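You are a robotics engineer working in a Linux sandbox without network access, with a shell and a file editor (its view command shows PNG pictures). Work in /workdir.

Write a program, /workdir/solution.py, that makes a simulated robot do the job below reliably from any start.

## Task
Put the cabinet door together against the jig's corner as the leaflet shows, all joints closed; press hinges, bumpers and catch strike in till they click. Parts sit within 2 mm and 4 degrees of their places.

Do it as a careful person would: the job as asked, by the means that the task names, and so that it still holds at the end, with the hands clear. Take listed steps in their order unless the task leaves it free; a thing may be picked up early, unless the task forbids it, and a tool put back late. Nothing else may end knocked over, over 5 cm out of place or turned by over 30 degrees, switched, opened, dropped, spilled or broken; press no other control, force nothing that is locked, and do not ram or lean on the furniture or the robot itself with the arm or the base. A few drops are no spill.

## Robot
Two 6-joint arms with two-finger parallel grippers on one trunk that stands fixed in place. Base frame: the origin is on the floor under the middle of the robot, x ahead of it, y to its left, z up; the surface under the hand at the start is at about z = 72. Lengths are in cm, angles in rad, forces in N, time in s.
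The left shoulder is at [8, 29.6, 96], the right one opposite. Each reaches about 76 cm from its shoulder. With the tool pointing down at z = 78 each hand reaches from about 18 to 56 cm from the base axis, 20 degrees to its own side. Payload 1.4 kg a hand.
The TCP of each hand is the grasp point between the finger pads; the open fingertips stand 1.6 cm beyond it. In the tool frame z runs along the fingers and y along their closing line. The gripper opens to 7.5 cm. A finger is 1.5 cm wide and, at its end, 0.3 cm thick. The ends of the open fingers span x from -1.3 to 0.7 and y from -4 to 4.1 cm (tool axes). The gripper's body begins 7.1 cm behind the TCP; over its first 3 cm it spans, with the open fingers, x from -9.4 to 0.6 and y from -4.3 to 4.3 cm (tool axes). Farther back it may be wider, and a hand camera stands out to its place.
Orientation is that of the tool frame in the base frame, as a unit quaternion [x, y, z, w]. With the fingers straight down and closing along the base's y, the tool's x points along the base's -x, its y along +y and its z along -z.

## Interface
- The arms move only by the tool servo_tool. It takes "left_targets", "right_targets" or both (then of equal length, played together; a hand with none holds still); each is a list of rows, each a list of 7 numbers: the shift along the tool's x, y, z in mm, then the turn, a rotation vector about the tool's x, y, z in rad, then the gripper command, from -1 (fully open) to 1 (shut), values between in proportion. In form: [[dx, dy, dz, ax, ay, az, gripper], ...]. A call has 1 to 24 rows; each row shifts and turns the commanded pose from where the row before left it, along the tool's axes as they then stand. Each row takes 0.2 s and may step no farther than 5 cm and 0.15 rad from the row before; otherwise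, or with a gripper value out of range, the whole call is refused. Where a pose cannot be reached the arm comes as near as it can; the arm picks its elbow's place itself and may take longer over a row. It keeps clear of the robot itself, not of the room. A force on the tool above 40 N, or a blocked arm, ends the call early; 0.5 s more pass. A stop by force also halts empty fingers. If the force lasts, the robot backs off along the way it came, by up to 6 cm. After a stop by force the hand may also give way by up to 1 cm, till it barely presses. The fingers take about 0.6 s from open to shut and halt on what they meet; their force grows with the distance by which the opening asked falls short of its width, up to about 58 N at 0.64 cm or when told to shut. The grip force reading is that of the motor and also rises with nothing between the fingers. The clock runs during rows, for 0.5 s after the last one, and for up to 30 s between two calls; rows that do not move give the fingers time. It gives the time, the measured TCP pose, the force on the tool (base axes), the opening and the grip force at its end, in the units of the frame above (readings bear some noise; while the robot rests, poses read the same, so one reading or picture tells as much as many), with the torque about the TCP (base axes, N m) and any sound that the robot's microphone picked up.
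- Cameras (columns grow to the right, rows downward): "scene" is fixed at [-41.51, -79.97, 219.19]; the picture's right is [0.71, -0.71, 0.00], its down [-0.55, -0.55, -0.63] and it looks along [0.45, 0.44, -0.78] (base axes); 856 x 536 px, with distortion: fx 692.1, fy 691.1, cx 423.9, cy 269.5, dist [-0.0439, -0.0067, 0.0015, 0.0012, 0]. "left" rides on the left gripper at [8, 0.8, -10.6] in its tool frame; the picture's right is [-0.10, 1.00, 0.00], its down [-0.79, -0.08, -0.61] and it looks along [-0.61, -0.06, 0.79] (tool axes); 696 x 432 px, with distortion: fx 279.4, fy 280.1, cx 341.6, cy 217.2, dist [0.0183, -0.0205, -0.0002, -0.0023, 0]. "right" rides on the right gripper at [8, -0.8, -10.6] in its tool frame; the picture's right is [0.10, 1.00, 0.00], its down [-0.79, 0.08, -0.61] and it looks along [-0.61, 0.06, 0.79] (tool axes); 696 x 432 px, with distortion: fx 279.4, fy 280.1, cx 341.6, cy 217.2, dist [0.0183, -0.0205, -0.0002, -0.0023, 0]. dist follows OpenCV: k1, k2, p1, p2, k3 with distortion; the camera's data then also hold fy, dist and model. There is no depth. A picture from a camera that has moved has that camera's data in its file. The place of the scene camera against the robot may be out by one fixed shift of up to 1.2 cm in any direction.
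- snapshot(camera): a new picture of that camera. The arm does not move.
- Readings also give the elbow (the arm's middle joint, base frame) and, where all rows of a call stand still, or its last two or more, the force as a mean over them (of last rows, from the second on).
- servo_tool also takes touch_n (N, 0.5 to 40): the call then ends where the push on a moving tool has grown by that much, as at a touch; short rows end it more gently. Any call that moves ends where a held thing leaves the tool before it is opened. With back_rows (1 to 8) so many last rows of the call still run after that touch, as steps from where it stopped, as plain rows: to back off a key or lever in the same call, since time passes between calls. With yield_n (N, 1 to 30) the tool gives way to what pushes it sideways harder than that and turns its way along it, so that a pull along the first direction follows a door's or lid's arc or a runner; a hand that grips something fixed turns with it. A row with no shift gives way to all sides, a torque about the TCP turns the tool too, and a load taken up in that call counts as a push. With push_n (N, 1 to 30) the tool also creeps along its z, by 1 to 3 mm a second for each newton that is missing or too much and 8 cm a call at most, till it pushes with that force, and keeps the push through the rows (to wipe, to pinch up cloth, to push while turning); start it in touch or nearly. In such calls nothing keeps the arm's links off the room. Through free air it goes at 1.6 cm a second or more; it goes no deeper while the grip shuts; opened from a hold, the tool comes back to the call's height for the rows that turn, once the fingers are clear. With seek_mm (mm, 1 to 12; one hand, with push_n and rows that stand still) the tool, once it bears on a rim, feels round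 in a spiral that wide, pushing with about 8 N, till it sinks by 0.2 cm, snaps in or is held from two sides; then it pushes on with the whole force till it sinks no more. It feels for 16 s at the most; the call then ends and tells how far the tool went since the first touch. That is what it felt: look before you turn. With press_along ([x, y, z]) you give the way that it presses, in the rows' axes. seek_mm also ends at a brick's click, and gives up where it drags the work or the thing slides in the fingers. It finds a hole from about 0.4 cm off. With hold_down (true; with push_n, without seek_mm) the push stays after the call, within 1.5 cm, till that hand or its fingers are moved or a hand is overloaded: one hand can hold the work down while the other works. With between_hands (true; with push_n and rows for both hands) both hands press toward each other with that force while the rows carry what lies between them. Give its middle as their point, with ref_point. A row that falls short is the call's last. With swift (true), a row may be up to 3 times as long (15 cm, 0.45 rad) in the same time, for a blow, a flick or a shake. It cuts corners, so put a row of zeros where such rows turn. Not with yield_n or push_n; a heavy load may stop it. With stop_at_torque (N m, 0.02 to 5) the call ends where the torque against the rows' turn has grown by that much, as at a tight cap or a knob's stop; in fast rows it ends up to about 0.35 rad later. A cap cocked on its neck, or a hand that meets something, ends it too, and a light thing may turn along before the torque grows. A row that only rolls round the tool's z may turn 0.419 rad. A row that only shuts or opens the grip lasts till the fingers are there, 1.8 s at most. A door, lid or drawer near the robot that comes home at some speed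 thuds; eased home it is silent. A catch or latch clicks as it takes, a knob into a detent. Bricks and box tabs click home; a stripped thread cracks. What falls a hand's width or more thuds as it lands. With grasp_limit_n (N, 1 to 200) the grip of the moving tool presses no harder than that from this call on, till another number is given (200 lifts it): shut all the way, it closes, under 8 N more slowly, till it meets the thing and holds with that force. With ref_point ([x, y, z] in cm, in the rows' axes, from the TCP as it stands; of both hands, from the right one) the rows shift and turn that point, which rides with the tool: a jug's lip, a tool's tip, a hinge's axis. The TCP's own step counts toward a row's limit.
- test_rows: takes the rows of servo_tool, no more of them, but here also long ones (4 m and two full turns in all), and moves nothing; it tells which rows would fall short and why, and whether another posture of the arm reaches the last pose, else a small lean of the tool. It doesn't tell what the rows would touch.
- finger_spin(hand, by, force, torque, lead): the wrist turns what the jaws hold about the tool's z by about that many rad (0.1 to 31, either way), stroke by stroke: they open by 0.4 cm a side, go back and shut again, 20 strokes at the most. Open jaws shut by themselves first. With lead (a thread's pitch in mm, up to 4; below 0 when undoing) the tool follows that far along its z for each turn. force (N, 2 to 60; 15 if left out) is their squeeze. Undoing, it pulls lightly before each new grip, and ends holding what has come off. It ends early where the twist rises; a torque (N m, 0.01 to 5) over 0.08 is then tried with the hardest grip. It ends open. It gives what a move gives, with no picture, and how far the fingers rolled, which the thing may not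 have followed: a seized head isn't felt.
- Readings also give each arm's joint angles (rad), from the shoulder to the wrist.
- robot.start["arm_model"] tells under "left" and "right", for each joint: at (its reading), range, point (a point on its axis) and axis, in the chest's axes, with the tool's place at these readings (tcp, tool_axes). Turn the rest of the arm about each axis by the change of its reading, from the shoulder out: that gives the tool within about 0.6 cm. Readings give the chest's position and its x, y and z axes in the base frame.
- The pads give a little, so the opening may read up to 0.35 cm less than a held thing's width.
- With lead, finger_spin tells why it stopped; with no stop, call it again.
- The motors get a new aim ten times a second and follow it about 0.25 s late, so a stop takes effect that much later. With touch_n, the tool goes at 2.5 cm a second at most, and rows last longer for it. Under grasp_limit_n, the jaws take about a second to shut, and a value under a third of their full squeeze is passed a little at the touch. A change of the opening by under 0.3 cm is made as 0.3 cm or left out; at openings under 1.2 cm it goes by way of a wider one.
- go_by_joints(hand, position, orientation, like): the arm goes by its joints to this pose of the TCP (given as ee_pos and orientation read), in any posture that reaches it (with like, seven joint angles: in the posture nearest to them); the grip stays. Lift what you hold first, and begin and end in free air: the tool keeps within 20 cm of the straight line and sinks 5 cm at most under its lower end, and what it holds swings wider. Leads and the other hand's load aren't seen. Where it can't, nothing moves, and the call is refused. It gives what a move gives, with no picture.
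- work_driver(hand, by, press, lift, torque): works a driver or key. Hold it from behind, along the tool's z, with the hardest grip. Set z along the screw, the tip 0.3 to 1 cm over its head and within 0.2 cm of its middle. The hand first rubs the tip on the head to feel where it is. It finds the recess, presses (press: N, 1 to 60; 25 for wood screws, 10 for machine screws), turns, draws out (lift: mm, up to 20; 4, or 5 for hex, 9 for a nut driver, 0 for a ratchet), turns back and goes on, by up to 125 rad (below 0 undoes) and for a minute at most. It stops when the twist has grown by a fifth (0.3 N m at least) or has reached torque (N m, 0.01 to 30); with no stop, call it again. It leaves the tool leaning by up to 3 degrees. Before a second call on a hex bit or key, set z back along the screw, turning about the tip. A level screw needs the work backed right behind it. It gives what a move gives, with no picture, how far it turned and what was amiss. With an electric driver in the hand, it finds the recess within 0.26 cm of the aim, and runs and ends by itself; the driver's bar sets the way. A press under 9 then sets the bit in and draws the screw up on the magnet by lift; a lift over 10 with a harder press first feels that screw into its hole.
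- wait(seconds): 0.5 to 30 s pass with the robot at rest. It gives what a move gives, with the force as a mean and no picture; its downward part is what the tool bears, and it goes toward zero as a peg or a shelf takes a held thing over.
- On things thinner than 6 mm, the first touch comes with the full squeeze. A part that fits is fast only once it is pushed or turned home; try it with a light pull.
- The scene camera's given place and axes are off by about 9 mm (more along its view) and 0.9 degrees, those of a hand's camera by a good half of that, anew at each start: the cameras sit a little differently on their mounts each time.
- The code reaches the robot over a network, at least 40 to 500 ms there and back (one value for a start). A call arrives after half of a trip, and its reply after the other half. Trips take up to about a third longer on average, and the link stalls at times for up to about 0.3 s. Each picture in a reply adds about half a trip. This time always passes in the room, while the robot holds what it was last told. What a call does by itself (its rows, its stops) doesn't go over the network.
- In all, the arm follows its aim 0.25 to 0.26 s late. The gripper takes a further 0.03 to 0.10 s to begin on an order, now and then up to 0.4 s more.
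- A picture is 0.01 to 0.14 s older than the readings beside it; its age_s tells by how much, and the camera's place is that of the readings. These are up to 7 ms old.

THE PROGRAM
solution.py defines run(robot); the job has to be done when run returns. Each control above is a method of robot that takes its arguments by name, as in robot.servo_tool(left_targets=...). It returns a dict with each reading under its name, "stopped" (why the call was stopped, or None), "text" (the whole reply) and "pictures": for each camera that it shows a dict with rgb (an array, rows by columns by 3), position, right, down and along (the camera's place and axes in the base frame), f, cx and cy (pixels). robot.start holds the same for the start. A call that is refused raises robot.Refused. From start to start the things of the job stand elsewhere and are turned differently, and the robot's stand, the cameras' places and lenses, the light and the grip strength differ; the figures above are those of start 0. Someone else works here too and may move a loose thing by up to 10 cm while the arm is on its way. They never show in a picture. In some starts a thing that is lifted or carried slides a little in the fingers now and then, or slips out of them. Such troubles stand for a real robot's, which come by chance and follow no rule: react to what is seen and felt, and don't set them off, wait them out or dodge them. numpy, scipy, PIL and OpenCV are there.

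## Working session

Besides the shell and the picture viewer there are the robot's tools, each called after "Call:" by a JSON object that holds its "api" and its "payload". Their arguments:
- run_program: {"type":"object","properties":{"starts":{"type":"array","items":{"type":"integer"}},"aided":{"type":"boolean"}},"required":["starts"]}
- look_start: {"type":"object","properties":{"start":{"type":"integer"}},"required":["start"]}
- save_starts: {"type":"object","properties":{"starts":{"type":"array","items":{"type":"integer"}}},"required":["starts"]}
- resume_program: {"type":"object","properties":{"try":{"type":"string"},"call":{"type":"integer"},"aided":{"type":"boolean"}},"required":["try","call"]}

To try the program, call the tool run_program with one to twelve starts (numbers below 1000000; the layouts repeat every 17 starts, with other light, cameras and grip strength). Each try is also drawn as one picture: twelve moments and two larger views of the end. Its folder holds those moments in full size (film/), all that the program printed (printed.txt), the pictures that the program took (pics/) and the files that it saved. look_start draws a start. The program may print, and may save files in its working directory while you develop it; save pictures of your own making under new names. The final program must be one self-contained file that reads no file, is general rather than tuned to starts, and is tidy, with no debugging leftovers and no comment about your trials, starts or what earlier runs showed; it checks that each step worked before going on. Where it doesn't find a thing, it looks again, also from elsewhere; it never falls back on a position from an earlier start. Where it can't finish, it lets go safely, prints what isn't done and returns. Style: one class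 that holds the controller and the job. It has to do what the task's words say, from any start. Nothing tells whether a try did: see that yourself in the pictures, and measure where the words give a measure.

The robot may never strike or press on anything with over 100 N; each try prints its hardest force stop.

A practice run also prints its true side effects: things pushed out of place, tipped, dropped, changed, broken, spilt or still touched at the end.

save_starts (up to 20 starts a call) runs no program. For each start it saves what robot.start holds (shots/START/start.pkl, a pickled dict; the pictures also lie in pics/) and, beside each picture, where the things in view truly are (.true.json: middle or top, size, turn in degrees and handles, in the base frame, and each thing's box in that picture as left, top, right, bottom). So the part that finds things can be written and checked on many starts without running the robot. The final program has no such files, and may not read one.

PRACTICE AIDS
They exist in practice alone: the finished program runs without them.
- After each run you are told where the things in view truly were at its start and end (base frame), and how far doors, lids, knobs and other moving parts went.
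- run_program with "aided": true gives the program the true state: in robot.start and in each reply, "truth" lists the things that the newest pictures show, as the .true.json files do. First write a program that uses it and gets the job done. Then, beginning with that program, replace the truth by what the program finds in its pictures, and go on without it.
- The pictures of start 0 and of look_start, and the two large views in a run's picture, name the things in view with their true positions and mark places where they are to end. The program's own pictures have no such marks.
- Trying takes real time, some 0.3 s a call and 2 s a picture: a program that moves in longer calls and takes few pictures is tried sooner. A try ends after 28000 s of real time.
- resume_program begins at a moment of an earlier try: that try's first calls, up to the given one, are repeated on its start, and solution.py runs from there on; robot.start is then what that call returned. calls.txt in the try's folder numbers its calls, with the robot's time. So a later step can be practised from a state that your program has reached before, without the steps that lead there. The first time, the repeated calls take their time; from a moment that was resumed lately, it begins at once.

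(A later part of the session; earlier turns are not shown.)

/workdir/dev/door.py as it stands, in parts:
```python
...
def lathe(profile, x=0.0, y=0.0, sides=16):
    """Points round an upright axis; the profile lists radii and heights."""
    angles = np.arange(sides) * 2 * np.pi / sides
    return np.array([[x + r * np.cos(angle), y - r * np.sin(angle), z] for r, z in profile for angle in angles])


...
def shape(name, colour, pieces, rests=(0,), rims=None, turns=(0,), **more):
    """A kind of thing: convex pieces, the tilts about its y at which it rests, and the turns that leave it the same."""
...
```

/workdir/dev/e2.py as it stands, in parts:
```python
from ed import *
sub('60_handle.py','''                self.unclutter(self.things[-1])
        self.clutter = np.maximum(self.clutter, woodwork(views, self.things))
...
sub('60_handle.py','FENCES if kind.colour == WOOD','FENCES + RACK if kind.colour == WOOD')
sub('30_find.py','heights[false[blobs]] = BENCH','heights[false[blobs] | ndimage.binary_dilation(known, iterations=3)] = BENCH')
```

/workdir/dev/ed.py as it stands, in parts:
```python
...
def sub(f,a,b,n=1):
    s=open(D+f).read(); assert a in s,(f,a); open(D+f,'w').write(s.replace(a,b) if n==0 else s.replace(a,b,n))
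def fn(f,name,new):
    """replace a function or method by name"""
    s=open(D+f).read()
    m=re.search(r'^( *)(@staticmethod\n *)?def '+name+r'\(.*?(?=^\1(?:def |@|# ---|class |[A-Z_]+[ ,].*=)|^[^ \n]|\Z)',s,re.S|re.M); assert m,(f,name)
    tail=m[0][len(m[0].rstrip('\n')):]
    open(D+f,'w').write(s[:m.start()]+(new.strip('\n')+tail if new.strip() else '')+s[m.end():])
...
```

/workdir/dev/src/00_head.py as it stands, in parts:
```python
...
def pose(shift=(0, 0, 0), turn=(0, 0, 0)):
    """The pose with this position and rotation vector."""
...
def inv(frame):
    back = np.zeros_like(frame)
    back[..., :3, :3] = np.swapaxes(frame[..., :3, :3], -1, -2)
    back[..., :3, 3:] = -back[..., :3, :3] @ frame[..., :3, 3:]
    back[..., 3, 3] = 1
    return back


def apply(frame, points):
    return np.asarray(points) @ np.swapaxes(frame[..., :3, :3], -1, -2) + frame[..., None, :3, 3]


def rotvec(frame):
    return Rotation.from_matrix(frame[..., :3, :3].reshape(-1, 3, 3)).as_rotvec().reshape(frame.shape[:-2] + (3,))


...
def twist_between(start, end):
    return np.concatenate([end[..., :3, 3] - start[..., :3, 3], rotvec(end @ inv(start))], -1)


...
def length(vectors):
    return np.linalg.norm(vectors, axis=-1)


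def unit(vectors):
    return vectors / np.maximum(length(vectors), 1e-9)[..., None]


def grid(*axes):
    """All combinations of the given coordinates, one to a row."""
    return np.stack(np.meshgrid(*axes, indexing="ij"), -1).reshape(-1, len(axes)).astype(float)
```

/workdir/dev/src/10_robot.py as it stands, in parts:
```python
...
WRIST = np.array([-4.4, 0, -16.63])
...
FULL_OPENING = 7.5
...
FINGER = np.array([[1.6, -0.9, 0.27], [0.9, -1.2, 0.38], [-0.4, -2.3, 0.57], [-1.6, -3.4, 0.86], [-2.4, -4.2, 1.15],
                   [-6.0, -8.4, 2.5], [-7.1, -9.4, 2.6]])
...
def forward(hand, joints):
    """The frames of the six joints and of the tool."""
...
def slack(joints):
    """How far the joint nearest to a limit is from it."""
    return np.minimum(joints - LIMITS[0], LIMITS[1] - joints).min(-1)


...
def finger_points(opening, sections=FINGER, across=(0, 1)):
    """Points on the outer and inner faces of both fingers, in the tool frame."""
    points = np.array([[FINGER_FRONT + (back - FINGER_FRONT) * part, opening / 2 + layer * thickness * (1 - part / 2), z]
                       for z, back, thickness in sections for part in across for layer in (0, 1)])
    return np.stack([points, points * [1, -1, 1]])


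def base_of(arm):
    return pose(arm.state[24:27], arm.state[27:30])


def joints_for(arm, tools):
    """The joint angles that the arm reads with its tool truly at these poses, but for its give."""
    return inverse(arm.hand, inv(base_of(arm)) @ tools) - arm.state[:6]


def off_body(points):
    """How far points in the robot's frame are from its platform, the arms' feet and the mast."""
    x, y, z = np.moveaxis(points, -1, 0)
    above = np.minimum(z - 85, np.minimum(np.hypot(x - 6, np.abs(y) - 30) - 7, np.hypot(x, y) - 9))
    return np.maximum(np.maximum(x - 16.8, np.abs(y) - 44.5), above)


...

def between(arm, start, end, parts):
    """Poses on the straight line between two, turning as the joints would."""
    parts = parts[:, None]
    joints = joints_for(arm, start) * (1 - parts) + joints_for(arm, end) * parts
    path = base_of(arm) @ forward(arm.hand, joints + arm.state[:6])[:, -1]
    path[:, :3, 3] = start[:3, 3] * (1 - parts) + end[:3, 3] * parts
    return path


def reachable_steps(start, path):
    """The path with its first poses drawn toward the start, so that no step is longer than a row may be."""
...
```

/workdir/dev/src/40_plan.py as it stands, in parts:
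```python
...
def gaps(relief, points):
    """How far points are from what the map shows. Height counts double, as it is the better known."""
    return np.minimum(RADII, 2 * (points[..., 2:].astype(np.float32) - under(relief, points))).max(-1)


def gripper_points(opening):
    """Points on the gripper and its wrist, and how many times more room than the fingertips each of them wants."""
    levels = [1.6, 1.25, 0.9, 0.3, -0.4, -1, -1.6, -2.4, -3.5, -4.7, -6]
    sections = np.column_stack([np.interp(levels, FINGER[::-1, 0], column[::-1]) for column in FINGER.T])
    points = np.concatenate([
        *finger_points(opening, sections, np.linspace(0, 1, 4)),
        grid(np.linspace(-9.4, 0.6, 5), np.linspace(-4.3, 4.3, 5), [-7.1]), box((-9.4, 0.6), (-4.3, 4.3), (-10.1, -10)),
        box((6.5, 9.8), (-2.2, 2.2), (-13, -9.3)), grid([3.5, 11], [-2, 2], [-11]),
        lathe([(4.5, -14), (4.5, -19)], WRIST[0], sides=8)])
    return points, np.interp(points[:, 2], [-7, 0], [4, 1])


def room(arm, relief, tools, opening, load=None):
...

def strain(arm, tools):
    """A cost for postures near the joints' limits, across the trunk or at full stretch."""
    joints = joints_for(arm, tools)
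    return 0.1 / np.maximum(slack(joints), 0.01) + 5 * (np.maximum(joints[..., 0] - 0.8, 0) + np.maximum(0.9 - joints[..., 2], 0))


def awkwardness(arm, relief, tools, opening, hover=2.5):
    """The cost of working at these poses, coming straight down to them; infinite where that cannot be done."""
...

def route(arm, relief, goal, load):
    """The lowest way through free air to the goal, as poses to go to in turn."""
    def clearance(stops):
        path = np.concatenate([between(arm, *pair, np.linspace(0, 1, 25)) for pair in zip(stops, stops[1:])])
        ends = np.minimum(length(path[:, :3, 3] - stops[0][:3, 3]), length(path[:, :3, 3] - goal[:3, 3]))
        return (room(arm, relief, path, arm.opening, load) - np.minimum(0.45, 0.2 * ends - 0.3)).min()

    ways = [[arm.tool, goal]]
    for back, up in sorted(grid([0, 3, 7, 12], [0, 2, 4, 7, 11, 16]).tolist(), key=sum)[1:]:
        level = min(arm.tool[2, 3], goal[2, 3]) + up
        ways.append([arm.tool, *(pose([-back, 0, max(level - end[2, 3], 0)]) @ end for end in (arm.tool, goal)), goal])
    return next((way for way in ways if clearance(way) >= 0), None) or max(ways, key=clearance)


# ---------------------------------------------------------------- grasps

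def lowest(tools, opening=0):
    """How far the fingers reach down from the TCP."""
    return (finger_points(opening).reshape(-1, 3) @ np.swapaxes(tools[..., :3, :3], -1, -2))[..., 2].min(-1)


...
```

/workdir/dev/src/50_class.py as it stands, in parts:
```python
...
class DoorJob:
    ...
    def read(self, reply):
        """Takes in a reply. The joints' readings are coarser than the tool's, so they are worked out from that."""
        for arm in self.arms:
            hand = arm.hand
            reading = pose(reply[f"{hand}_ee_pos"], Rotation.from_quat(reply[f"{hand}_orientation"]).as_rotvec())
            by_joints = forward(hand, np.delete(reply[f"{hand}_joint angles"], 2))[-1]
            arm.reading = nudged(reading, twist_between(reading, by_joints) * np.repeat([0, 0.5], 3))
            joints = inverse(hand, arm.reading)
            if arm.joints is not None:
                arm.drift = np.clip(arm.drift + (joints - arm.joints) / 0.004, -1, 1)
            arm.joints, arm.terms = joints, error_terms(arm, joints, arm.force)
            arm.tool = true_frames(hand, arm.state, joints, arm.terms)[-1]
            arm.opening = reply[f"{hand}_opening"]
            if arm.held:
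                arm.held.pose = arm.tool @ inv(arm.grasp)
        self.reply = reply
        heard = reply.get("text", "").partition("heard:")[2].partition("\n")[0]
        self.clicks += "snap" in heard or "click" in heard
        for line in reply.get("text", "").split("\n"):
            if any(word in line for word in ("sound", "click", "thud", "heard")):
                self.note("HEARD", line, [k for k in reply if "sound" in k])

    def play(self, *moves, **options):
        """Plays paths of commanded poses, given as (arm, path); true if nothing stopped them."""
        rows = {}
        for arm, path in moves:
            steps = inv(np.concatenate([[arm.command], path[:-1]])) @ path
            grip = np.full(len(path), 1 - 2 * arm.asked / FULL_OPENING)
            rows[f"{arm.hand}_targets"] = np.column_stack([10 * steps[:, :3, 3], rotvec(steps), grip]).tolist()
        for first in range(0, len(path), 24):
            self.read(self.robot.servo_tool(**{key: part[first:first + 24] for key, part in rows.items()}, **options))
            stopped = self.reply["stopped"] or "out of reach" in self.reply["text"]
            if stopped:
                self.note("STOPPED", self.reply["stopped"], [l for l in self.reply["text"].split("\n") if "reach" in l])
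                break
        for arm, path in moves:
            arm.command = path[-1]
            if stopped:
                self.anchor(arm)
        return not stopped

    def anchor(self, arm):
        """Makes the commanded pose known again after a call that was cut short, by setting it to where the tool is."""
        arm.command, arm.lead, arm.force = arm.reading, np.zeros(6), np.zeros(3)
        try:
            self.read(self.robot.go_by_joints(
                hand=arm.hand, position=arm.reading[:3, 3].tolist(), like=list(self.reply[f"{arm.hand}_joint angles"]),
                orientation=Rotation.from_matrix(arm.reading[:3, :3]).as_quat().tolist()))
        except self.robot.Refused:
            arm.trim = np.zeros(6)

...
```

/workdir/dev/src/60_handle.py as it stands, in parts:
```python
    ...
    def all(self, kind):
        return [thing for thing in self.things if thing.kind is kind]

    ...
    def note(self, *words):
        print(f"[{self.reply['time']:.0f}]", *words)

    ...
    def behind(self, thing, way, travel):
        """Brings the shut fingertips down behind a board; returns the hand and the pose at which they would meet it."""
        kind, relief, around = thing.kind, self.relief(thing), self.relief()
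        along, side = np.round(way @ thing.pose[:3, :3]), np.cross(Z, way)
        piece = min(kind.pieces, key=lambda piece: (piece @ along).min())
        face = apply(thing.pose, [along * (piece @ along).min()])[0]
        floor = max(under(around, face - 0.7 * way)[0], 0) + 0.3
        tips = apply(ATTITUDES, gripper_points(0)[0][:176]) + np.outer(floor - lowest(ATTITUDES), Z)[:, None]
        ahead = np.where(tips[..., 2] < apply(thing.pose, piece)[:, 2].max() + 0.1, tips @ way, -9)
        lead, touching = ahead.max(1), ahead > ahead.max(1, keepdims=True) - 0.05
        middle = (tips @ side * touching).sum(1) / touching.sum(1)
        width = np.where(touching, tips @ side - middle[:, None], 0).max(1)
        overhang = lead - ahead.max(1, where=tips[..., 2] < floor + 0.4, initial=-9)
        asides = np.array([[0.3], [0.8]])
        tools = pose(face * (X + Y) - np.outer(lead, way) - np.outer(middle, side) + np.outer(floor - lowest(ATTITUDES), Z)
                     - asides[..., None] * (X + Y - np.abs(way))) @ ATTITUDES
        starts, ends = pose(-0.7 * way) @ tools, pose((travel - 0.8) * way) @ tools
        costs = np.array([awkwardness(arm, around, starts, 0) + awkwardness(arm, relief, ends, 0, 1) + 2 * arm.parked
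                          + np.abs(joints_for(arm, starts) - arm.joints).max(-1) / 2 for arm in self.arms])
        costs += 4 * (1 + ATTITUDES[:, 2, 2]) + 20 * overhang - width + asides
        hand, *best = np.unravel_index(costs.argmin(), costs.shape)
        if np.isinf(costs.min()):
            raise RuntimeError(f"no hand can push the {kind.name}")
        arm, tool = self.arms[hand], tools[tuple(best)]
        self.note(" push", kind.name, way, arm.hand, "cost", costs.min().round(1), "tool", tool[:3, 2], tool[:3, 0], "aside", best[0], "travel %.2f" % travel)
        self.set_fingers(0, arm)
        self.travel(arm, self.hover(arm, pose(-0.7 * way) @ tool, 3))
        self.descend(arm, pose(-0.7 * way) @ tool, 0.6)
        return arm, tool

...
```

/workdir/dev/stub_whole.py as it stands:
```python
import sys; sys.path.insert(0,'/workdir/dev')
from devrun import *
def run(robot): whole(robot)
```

```bash
cd /workdir/dev; cp stub_whole.py ../solution.py; grep -n "def " src/50_class.py | head -30; cat > e3.py <<'EOF'
from ed import *
R,P,C,H,F='10_robot.py','40_plan.py','50_class.py','60_handle.py','30_find.py'
fn(R,'between','''
def between(arm, start, end, parts):
    """Poses between two, as the joints turn evenly; where the tool turns little, it keeps to the straight line."""
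    parts = parts[:, None]
    joints = joints_for(arm, start) * (1 - parts) + joints_for(arm, end) * parts
    path = base_of(arm) @ forward(arm.hand, joints + arm.state[:6])[:, -1]
    if length(twist_between(start, end)[3:]) < 0.3:
        path[:, :3, 3] = start[:3, 3] * (1 - parts) + end[:3, 3] * parts
    return path
''')
fn(P,'gripper_points','''
def gripper_points(opening):
    """Points on the gripper, its camera and its wrist, and how many times more room than the fingertips each wants."""
    levels = [1.6, 1.25, 0.9, 0.3, -0.4, -1, -1.6, -2.4, -3.5, -4.7, -6]
    sections = np.column_stack([np.interp(levels, FINGER[::-1, 0], column[::-1]) for column in FINGER.T])
    points = np.concatenate([
        *finger_points(opening, sections, np.linspace(0, 1, 4)),
        grid(np.linspace(-10.7, 0.6, 5), np.linspace(-4.3, 4.3, 5), [-7.1]), grid([-10.7, -5, 0.6], [-4.6, 0, 4.6], [-10.1]),
        grid([6.5, 10.2], [-2.6, 0, 2.6], [-13.5, -8.9]), grid([3.5, 11.6], [-2.6, 0, 2.6], [-11]),
        lathe([(4.5, -14), (4.5, -19)], WRIST[0], sides=8)])
    return points, np.interp(points[:, 2], [-7, 0], [4, 1])
''')
fn(P,'room','''
def room(arm, relief, tools, opening, load=None, least_slack=0.04):
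    """The room round the gripper at these poses, by its tightest point; below zero if the arm cannot get there."""
    points, wants = gripper_points(opening)
    if load is not None:
        points, wants = np.concatenate([points, load]), np.r_[wants, np.full(len(load), 2)]
    flat, points = tools.reshape(-1, 4, 4).astype(np.float32), points.astype(np.float32)
    result, reached = np.full(len(flat), -1.0), np.flatnonzero(flat[:, 2, 2] < 0.5)
    reached = reached[(gaps(relief, apply(flat[reached], points[::23])) > -2).all(1)]
    joints = joints_for(arm, flat[reached])
    reached, joints = reached[slack(joints) > least_slack], joints[slack(joints) > least_slack]
    for first in range(0, len(reached), 500):
        batch = slice(first, first + 500)
        frames, spots = forward(arm.hand, joints[batch]), apply(flat[reached[batch]], points)
        body = off_body(apply(frames[:, -1], points[::2])).min(1)
        forearm = gaps(relief, (base_of(arm) @ frames[:, 3])[:, None, :3, 3] + 4 * np.r_[np.eye(3), -np.eye(3)]).min(1)
        result[reached[batch]] = np.min([(gaps(relief, spots) / wants).min(1), body / 2, forearm / 4], 0)
    return np.maximum(result, -1).reshape(tools.shape[:-2])
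''')
fn(P,'strain','''
def strain(arm, tools):
    """A cost for postures near the joints' limits, across the trunk or at full stretch."""
    joints = joints_for(arm, tools)
    stretch = np.interp(joints[..., 2], [0.3, 0.7, 0.9], [24, 1.5, 0])
    return 0.1 / np.maximum(slack(joints), 0.01) + 5 * np.maximum(joints[..., 0] - 0.8, 0) + stretch
''')
fn(P,'route','''
def route(arm, relief, goal, load):
    """The lowest way through free air to the goal, as poses to go to in turn."""
    ends = np.array([arm.tool, goal])
    least_slack = min(0.04, slack(joints_for(arm, ends)).min() - 0.02)

    def shortfall(stops):
        path = np.concatenate([between(arm, *pair, np.linspace(0, 1, 25)) for pair in zip(stops, stops[1:])])
        away = length(twist_between(ends[:, None], path) * np.repeat([1, 12], 3)).min(0)
        wanted = np.minimum(0.45, 0.2 * away - 0.3)
        return np.maximum(wanted - room(arm, relief, path, arm.opening, load, least_slack), 0).sum()

    inward = (base_of(arm) @ forward(arm.hand, arm.joints)[0] - ends)[:, :3, 3] * (X + Y)
    inward -= unit(inward) * np.minimum(length(inward), 36)[:, None]
    ways = [[arm.tool, goal]]
    for back, up in sorted(grid([0, 3, 7, 12, 20], [0, 2, 4, 7, 11, 16, 22]).tolist(), key=sum)[1:]:
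        rises = np.maximum(ends[:, 2, 3].min() + up - ends[:, 2, 3], 0)
        ways.append([arm.tool, *pose(inward * back / 20 + np.outer(rises, Z)) @ ends, goal])
    return next((way for way in ways if shortfall(way) == 0), None) or min(ways, key=shortfall)
''')
sub('00_head.py','''    return np.concatenate([end[..., :3, 3] - start[..., :3, 3], rotvec(end @ inv(start))], -1)''','''    return np.concatenate([end[..., :3, 3] - start[..., :3, 3], rotvec(end @ inv(start))], -1)''')

# ---- controller
fn(C,'play','''
    def play(self, *moves, **options):
        """Plays paths of commanded poses, given as (arm, path); true if nothing stopped them."""
        rows = {}
        for arm, path in moves:
            steps = inv(np.concatenate([[arm.command], path[:-1]])) @ path
            grip = np.full(len(path), 1 - 2 * arm.asked / FULL_OPENING)
            rows[f"{arm.hand}_targets"] = np.column_stack([10 * steps[:, :3, 3], rotvec(steps), grip]).tolist()
        for first in range(0, len(path), 24):
            self.read(self.robot.servo_tool(**{key: part[first:first + 24] for key, part in rows.items()}, **options))
            stopped = (self.reply["stopped"] or any(words in self.reply["text"] for words in ("out of reach", "commanded pose"))
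                       or any(arm.held and arm.opening < 0.5 for arm, _ in moves))
            if stopped:
                self.note("STOPPED", self.reply["stopped"])
                break
        for arm, path in moves:
            arm.command = path[-1]
            if stopped:
                self.anchor(arm)
        return not stopped
''')
sub(C,'''        for line in reply.get("text", "").split("\\n"):
            if any(word in line for word in ("sound", "click", "thud", "heard")):
                self.note("HEARD", line, [k for k in reply if "sound" in k])
''','''        self.note_text(reply)
''')
sub(C,'''        except self.robot.Refused:
            arm.trim''','''        except self.robot.Refused as error:
            self.note("anchor refused", error)
            arm.trim''')
EOF
python3 e3.py; grep -n "def calibrate" src/*
```

```text
14:    def __init__(self, robot):
28:    def read(self, reply):
50:    def play(self, *moves, **options):
69:    def anchor(self, arm):
79:    def commands(self, arm, path, force):
90:    def move(self, *ways, pace=4.0, force=(0, 0, 0), **options):
109:    def settle(self, arm, goal, tolerance=0.12):
119:    def set_fingers(self, opening, *arms, **options):
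124:    def rest(self, arm):
132:    def snapshot(self, arm):
146:    def calibrate(self):
177:    def register(self, arm, things):
src/50_class.py:146:    def calibrate(self):
```

```bash
cd /workdir && ls dev dev/src && wc -l dev/src/* && cat dev/src/00_head* dev/src/10_robot*
```

```text
dev:
G.pkl
__pycache__
a1.py
an1.py
an2.py
ba0.py
ba1.py
build.sh
bund.pkl
c1.py
c2.py
c3.py
c42.py
cache
cam.py
core0.py
d1.py
d2.py
d3.py
data.py
devbot.py
devrun.py
door.py
door_old.py
e.py
e1.pkl
e1.py
e2.pkl
e2.py
e3.py
ed.py
eq.pkl
ev1.py
ev2.py
f1.py
f2.py
f3.py
fin2.py
fin3.py
finger.py
fingers.pkl
fit0.py
g1.py
g2.py
g3.py
g4.py
g5.py
g6.py
g7.py
h0.pkl
h1.py
h2.py
h3.py
h4.py
h5.py
h6.py
h7.py
h8.py
jig0.pkl
k1.py
kin.py
lay.pkl
lay.py
lg.sh
m1.py
m2.py
m3.py
m4.py
m5.py
m6.py
m7.py
m8.py
m9.py
mem.py
mont.py
o1.txt
o2.txt
o3.txt
p1.py
p2.py
p3.py
p4.py
p5.py
proxy.py
q1.py
q2.py
q3.py
r1.py
r2.py
r3.py
src
src_bak1
src_bak2
src_bak3
src_bak4
src_bak5
src_bak6
stub_whole.py
t1.py
t2.py
t3.py
t4.py
v1.py
v2.py
v3.py
view.py
w1.pkl
w1.txt
w2.pkl
w2.txt
wide.py

dev/src:
00_head.py
10_robot.py
15_parts.py
20_pictures.py
25_fit.py
30_find.py
40_plan.py
50_class.py
60_handle.py
99_run.py
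    80 dev/src/00_head.py
   155 dev/src/10_robot.py
   117 dev/src/15_parts.py
   247 dev/src/20_pictures.py
   121 dev/src/25_fit.py
   244 dev/src/30_find.py
   176 dev/src/40_plan.py
   180 dev/src/50_class.py
   670 dev/src/60_handle.py
     4 dev/src/99_run.py
  1994 total
"""Puts the plank door together in its jig and presses its hardware in.

Lengths are in cm. A pose is a 4 x 4 matrix in the base frame; most functions also take stacks of them.
The arms' readings are a few degrees off, so the job begins by calibrating both arms and their cameras
from pictures. Every part is then found in pictures, carried, pushed home and measured again.
"""
import itertools
from types import SimpleNamespace

import cv2
import numpy as np
from scipy import linalg, ndimage, optimize, sparse
from scipy.sparse.csgraph import connected_components
from scipy.spatial import ConvexHull
from scipy.spatial.transform import Rotation

X, Y, Z = np.eye(3)


# ---------------------------------------------------------------- poses

def pose(shift=(0, 0, 0), turn=(0, 0, 0)):
    """The pose with this position and rotation vector."""
    shift, turn = np.broadcast_arrays(np.asarray(shift, float), np.asarray(turn, float))
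    frame = np.zeros(shift.shape[:-1] + (4, 4))
    frame[..., :3, :3] = Rotation.from_rotvec(np.array(turn).reshape(-1, 3)).as_matrix().reshape(shift.shape + (3,))
    frame[..., :3, 3] = shift
    frame[..., 3, 3] = 1
    return frame


def turned(axis, degrees):
    return pose(turn=np.multiply.outer(np.radians(degrees), axis))


def inv(frame):
    back = np.zeros_like(frame)
    back[..., :3, :3] = np.swapaxes(frame[..., :3, :3], -1, -2)
    back[..., :3, 3:] = -back[..., :3, :3] @ frame[..., :3, 3:]
    back[..., 3, 3] = 1
    return back


def apply(frame, points):
    return np.asarray(points) @ np.swapaxes(frame[..., :3, :3], -1, -2) + frame[..., None, :3, 3]


def rotvec(frame):
    return Rotation.from_matrix(frame[..., :3, :3].reshape(-1, 3, 3)).as_rotvec().reshape(frame.shape[:-2] + (3,))


def nudged(frame, twist):
    """The pose shifted and turned about its own origin, both in base axes."""
    moved = pose(turn=twist[..., 3:]) @ frame
    moved[..., :3, 3] = frame[..., :3, 3] + twist[..., :3]
    return moved


def twist_between(start, end):
    return np.concatenate([end[..., :3, 3] - start[..., :3, 3], rotvec(end @ inv(start))], -1)


def carried(start, end):
    """The matrix that turns a twist about one point into the same twist about another."""
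    return np.block([[np.eye(3), np.cross(end - start, np.eye(3))], [np.zeros((3, 3)), np.eye(3)]])


def length(vectors):
    return np.linalg.norm(vectors, axis=-1)


def unit(vectors):
    return vectors / np.maximum(length(vectors), 1e-9)[..., None]


def grid(*axes):
    """All combinations of the given coordinates, one to a row."""
    return np.stack(np.meshgrid(*axes, indexing="ij"), -1).reshape(-1, len(axes)).astype(float)


# ---------------------------------------------------------------- the robot (the right arm mirrors the left)

HANDS = {"left": 1, "right": -1}
LINKS = np.array([[6, 30, 96], [2, 0, 0], [0, 0, 26.4], [24.5, 0, 6], [0, 0, -7.4], [0, 0, 0]])
AXES = np.array([-Z, Y, Y, Y, X, Z])
ZEROS = np.array([0, 0, 1, 1, 1, 0]) * np.pi / 2
LIMITS = np.array([[-2.583, -1.536, 0.3, -1.536, 0.035, -2.059], [3.019, 2.059, 3.054, 1.536, 3.107, 2.059]])
WRIST = np.array([-4.4, 0, -16.63])
LINK_WEIGHTS = 9.8 * np.array([1.5, 1.0, 0.45, 0.4, 0.7])
DOWN = turned(Y, 180)
FULL_OPENING = 7.5
FRICTION = np.array([3, 6, 5.5, 5, 4.5, 4]) / 1000  # how far each joint trails its command
STIFFNESS = np.array([75, 75, 75, 11, 11, 10]) * 100  # N cm for each rad that a joint is off its command
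FINGERTIP = np.array([-0.15, 0, 1.5])

# A finger's sections: z, the x of its sloping edge, and its thickness. Its straight edge lies at FINGER_FRONT.
FINGER_FRONT = 0.57
FINGER = np.array([[1.6, -0.9, 0.27], [0.9, -1.2, 0.38], [-0.4, -2.3, 0.57], [-1.6, -3.4, 0.86], [-2.4, -4.2, 1.15],
                   [-6.0, -8.4, 2.5], [-7.1, -9.4, 2.6]])
# Straight edges of the fingers' outline as the left camera sees it: the finger's side and two points.
FINGER_EDGES = np.array([
    [-1, 0.609, -2.380, -5.216, 0.603, -0.888, -1.665], [-1, 0.575, -0.625, -0.594, 0.578, -0.273, 1.335],
    [-1, -1.188, 0.000, 0.785, -3.973, -0.163, -2.320], [-1, 0.421, -2.475, -6.256, -1.277, -2.474, -6.257],
    [1, 0.568, 0.874, -1.566, 0.570, 2.175, -4.661], [1, 0.547, 0.292, 1.336, 0.554, 0.602, -0.407],
    [1, -1.033, -0.007, 0.949, -3.364, 0.107, -1.641], [1, 0.387, 2.465, -5.747, 0.389, 2.466, -6.721],
    [1, 0.153, 2.531, -6.939, -0.582, 2.537, -6.935], [1, 0.628, -1.481, -6.440, 0.611, -2.730, -6.430]])

# Each joint truly stands off its reading by a constant, by its give under load and by its backlash.
JOINT_ERRORS = np.array([[0] * 6, [0, 5e-4, 7e-4, 8e-3, 11e-3, 9e-3], [24e-4, 5e-4, 5e-4, 10e-4, 15e-4, 5e-4]])
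JOINT_ERROR_SPREAD = np.array([[1e-4, 0.007, 0.007, 0.035, 0.035, 0.035], [1e-4] * 3 + [1e-3] * 3, [4e-4] * 6])
MOUNT_SPREAD = np.repeat([0.8, 0.012], 3)
VIEW_SPREAD = np.repeat([0.03, 0.0008], 3)


def mirrored(hand, frame):
    flip = np.array([1, HANDS[hand], 1, 1])
    return frame * flip * flip[:, None]


def aimed(x, y, z, yaw=0, pitch=0, lean=0):
    """A tool pose: fingers down, then leant to the left, pitched outward and turned about the vertical."""
    return pose([x, y, z]) @ turned(Z, yaw) @ turned(Y, -pitch) @ turned(X, lean) @ DOWN


def drawn_mount(hand):
    """The camera's pose in the tool frame by the robot's data."""
    side = HANDS[hand]
    right, along = np.array([-0.0975 * side, 0.9952, 0]), np.array([-0.6083, -0.0596 * side, 0.7915])
    axes = np.column_stack([right, np.cross(along, right), along])
    return pose([8, 0.8 * side, -10.6], Rotation.from_matrix(axes).as_rotvec())


def forward(hand, joints):
    """The frames of the six joints and of the tool."""
    frame, frames = np.eye(4), []
    for i in range(6):
        frame = frame @ pose(LINKS[i], np.multiply.outer(joints[..., i] - ZEROS[i], AXES[i]))
        frames.append(frame)
    frames.append(frame @ DOWN @ pose(-WRIST))
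    return mirrored(hand, np.stack(frames, -3))


def inverse(hand, tool):
    """The joint angles for a tool pose, elbow up. Out of reach, the elbow's angle falls outside its limits."""
    link = mirrored(hand, tool) @ pose(WRIST) @ DOWN
    x, y, z = np.moveaxis(link[..., :3, 3] - LINKS[0], -1, 0)
    swing = -np.arctan2(y, x)
    wrist = pose(turn=np.multiply.outer(swing, Z)) @ link
    pitch = np.arctan2(wrist[..., 0, 2], wrist[..., 2, 2])
    out = np.hypot(x, y) - LINKS[1, 0] - LINKS[4, 2] * np.sin(pitch)
    up = z - LINKS[4, 2] * np.cos(pitch)
    upper, fore = length(LINKS[2]), length(LINKS[3])
    bend = np.arccos(np.clip((out ** 2 + up ** 2 - upper ** 2 - fore ** 2) / (2 * upper * fore), -1, 1))
    lift = np.arctan2(out, up) - np.arctan2(fore * np.sin(bend), upper + fore * np.cos(bend))
    elbow = bend + np.arctan2(LINKS[3, 2], LINKS[3, 0])
    side = np.pi / 2 - np.arcsin(np.clip(wrist[..., 1, 2], -1, 1))
    roll = np.arctan2(wrist[..., 1, 0], wrist[..., 1, 1])
    return np.stack([swing, lift, elbow, pitch + np.pi - lift - elbow, side, roll], -1)


def slack(joints):
    """How far the joint nearest to a limit is from it."""
    return np.minimum(joints - LIMITS[0], LIMITS[1] - joints).min(-1)


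def jacobian(hand, frames, point):
    """For each joint, the twist that it gives to a point riding with the tool."""
    axes = HANDS[hand] * np.einsum("...jik,jk->...ji", frames[..., :6, :3, :3], AXES * [1, HANDS[hand], 1])
    return np.concatenate([np.cross(axes, point[..., None, :] - frames[..., :6, :3, 3]), axes], -1)


def bearing(arm, frames, force):
    """The joints' torques, in N cm, with which the arm's working point exerts a force."""
    levers = jacobian(arm.hand, frames, apply(frames[..., -1, :, :], [arm.point])[..., 0, :])[..., :3]
    return np.einsum("...ij,...j->...i", levers, force @ base_of(arm)[:3, :3])


def error_terms(arm, joints, force):
    """What JOINT_ERRORS are multiplied by. The arm's drift is the way that each joint last moved."""
    frames = forward(arm.hand, joints)
    origins = frames[..., :3, 3]
    centres = [(origins[..., i, :] + origins[..., i + 1, :]) / 2 for i in range(1, 5)]
    centres.append(apply(frames[..., 6, :, :], [[WRIST[0], 0, -10]])[..., 0, :])
    torque = -(bearing(arm, frames, force) + sum(weight * jacobian(arm.hand, frames, centre)[..., 2] * (np.arange(6) <= i + 1)
                                                 for i, (weight, centre) in enumerate(zip(LINK_WEIGHTS, centres)))) / 100
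    return np.stack([np.ones_like(torque), torque, np.clip(torque / 0.05 - arm.drift, -1, 1)], -2)


def finger_points(opening, sections=FINGER, across=(0, 1)):
    """Points on the outer and inner faces of both fingers, in the tool frame."""
    points = np.array([[FINGER_FRONT + (back - FINGER_FRONT) * part, opening / 2 + layer * thickness * (1 - part / 2), z]
                       for z, back, thickness in sections for part in across for layer in (0, 1)])
    return np.stack([points, points * [1, -1, 1]])


def base_of(arm):
    return pose(arm.state[24:27], arm.state[27:30])


def joints_for(arm, tools):
    """The joint angles that the arm reads with its tool truly at these poses, but for its give."""
    return inverse(arm.hand, inv(base_of(arm)) @ tools) - arm.state[:6]


def off_body(points):
    """How far points in the robot's frame are from its platform, the arms' feet and the mast."""
    x, y, z = np.moveaxis(points, -1, 0)
    above = np.minimum(z - 85, np.minimum(np.hypot(x - 6, np.abs(y) - 30) - 7, np.hypot(x, y) - 9))
    return np.maximum(np.maximum(x - 16.8, np.abs(y) - 44.5), above)


def eased(count):
    parts = np.linspace(0, 1, count + 1)
    return 0.4 * parts + 0.6 * parts ** 2 * (3 - 2 * parts)


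def between(arm, start, end, parts):
    """Poses between two, as the joints turn evenly; where the tool turns little, it keeps to the straight line."""
    parts = parts[:, None]
    joints = joints_for(arm, start) * (1 - parts) + joints_for(arm, end) * parts
    path = base_of(arm) @ forward(arm.hand, joints + arm.state[:6])[:, -1]
    if length(twist_between(start, end)[3:]) < 0.3:
        path[:, :3, 3] = start[:3, 3] * (1 - parts) + end[:3, 3] * parts
    return path


def reachable_steps(start, path):
    """The path with its first poses drawn toward the start, so that no step is longer than a row may be."""
    path = path.copy()
    for i, goal in enumerate(path):
        step = twist_between(start, goal)
        start = path[i] = nudged(start, step / max(1, length(step[:3]) / 4.9, length(step[3:]) / 0.148))
    return path
```

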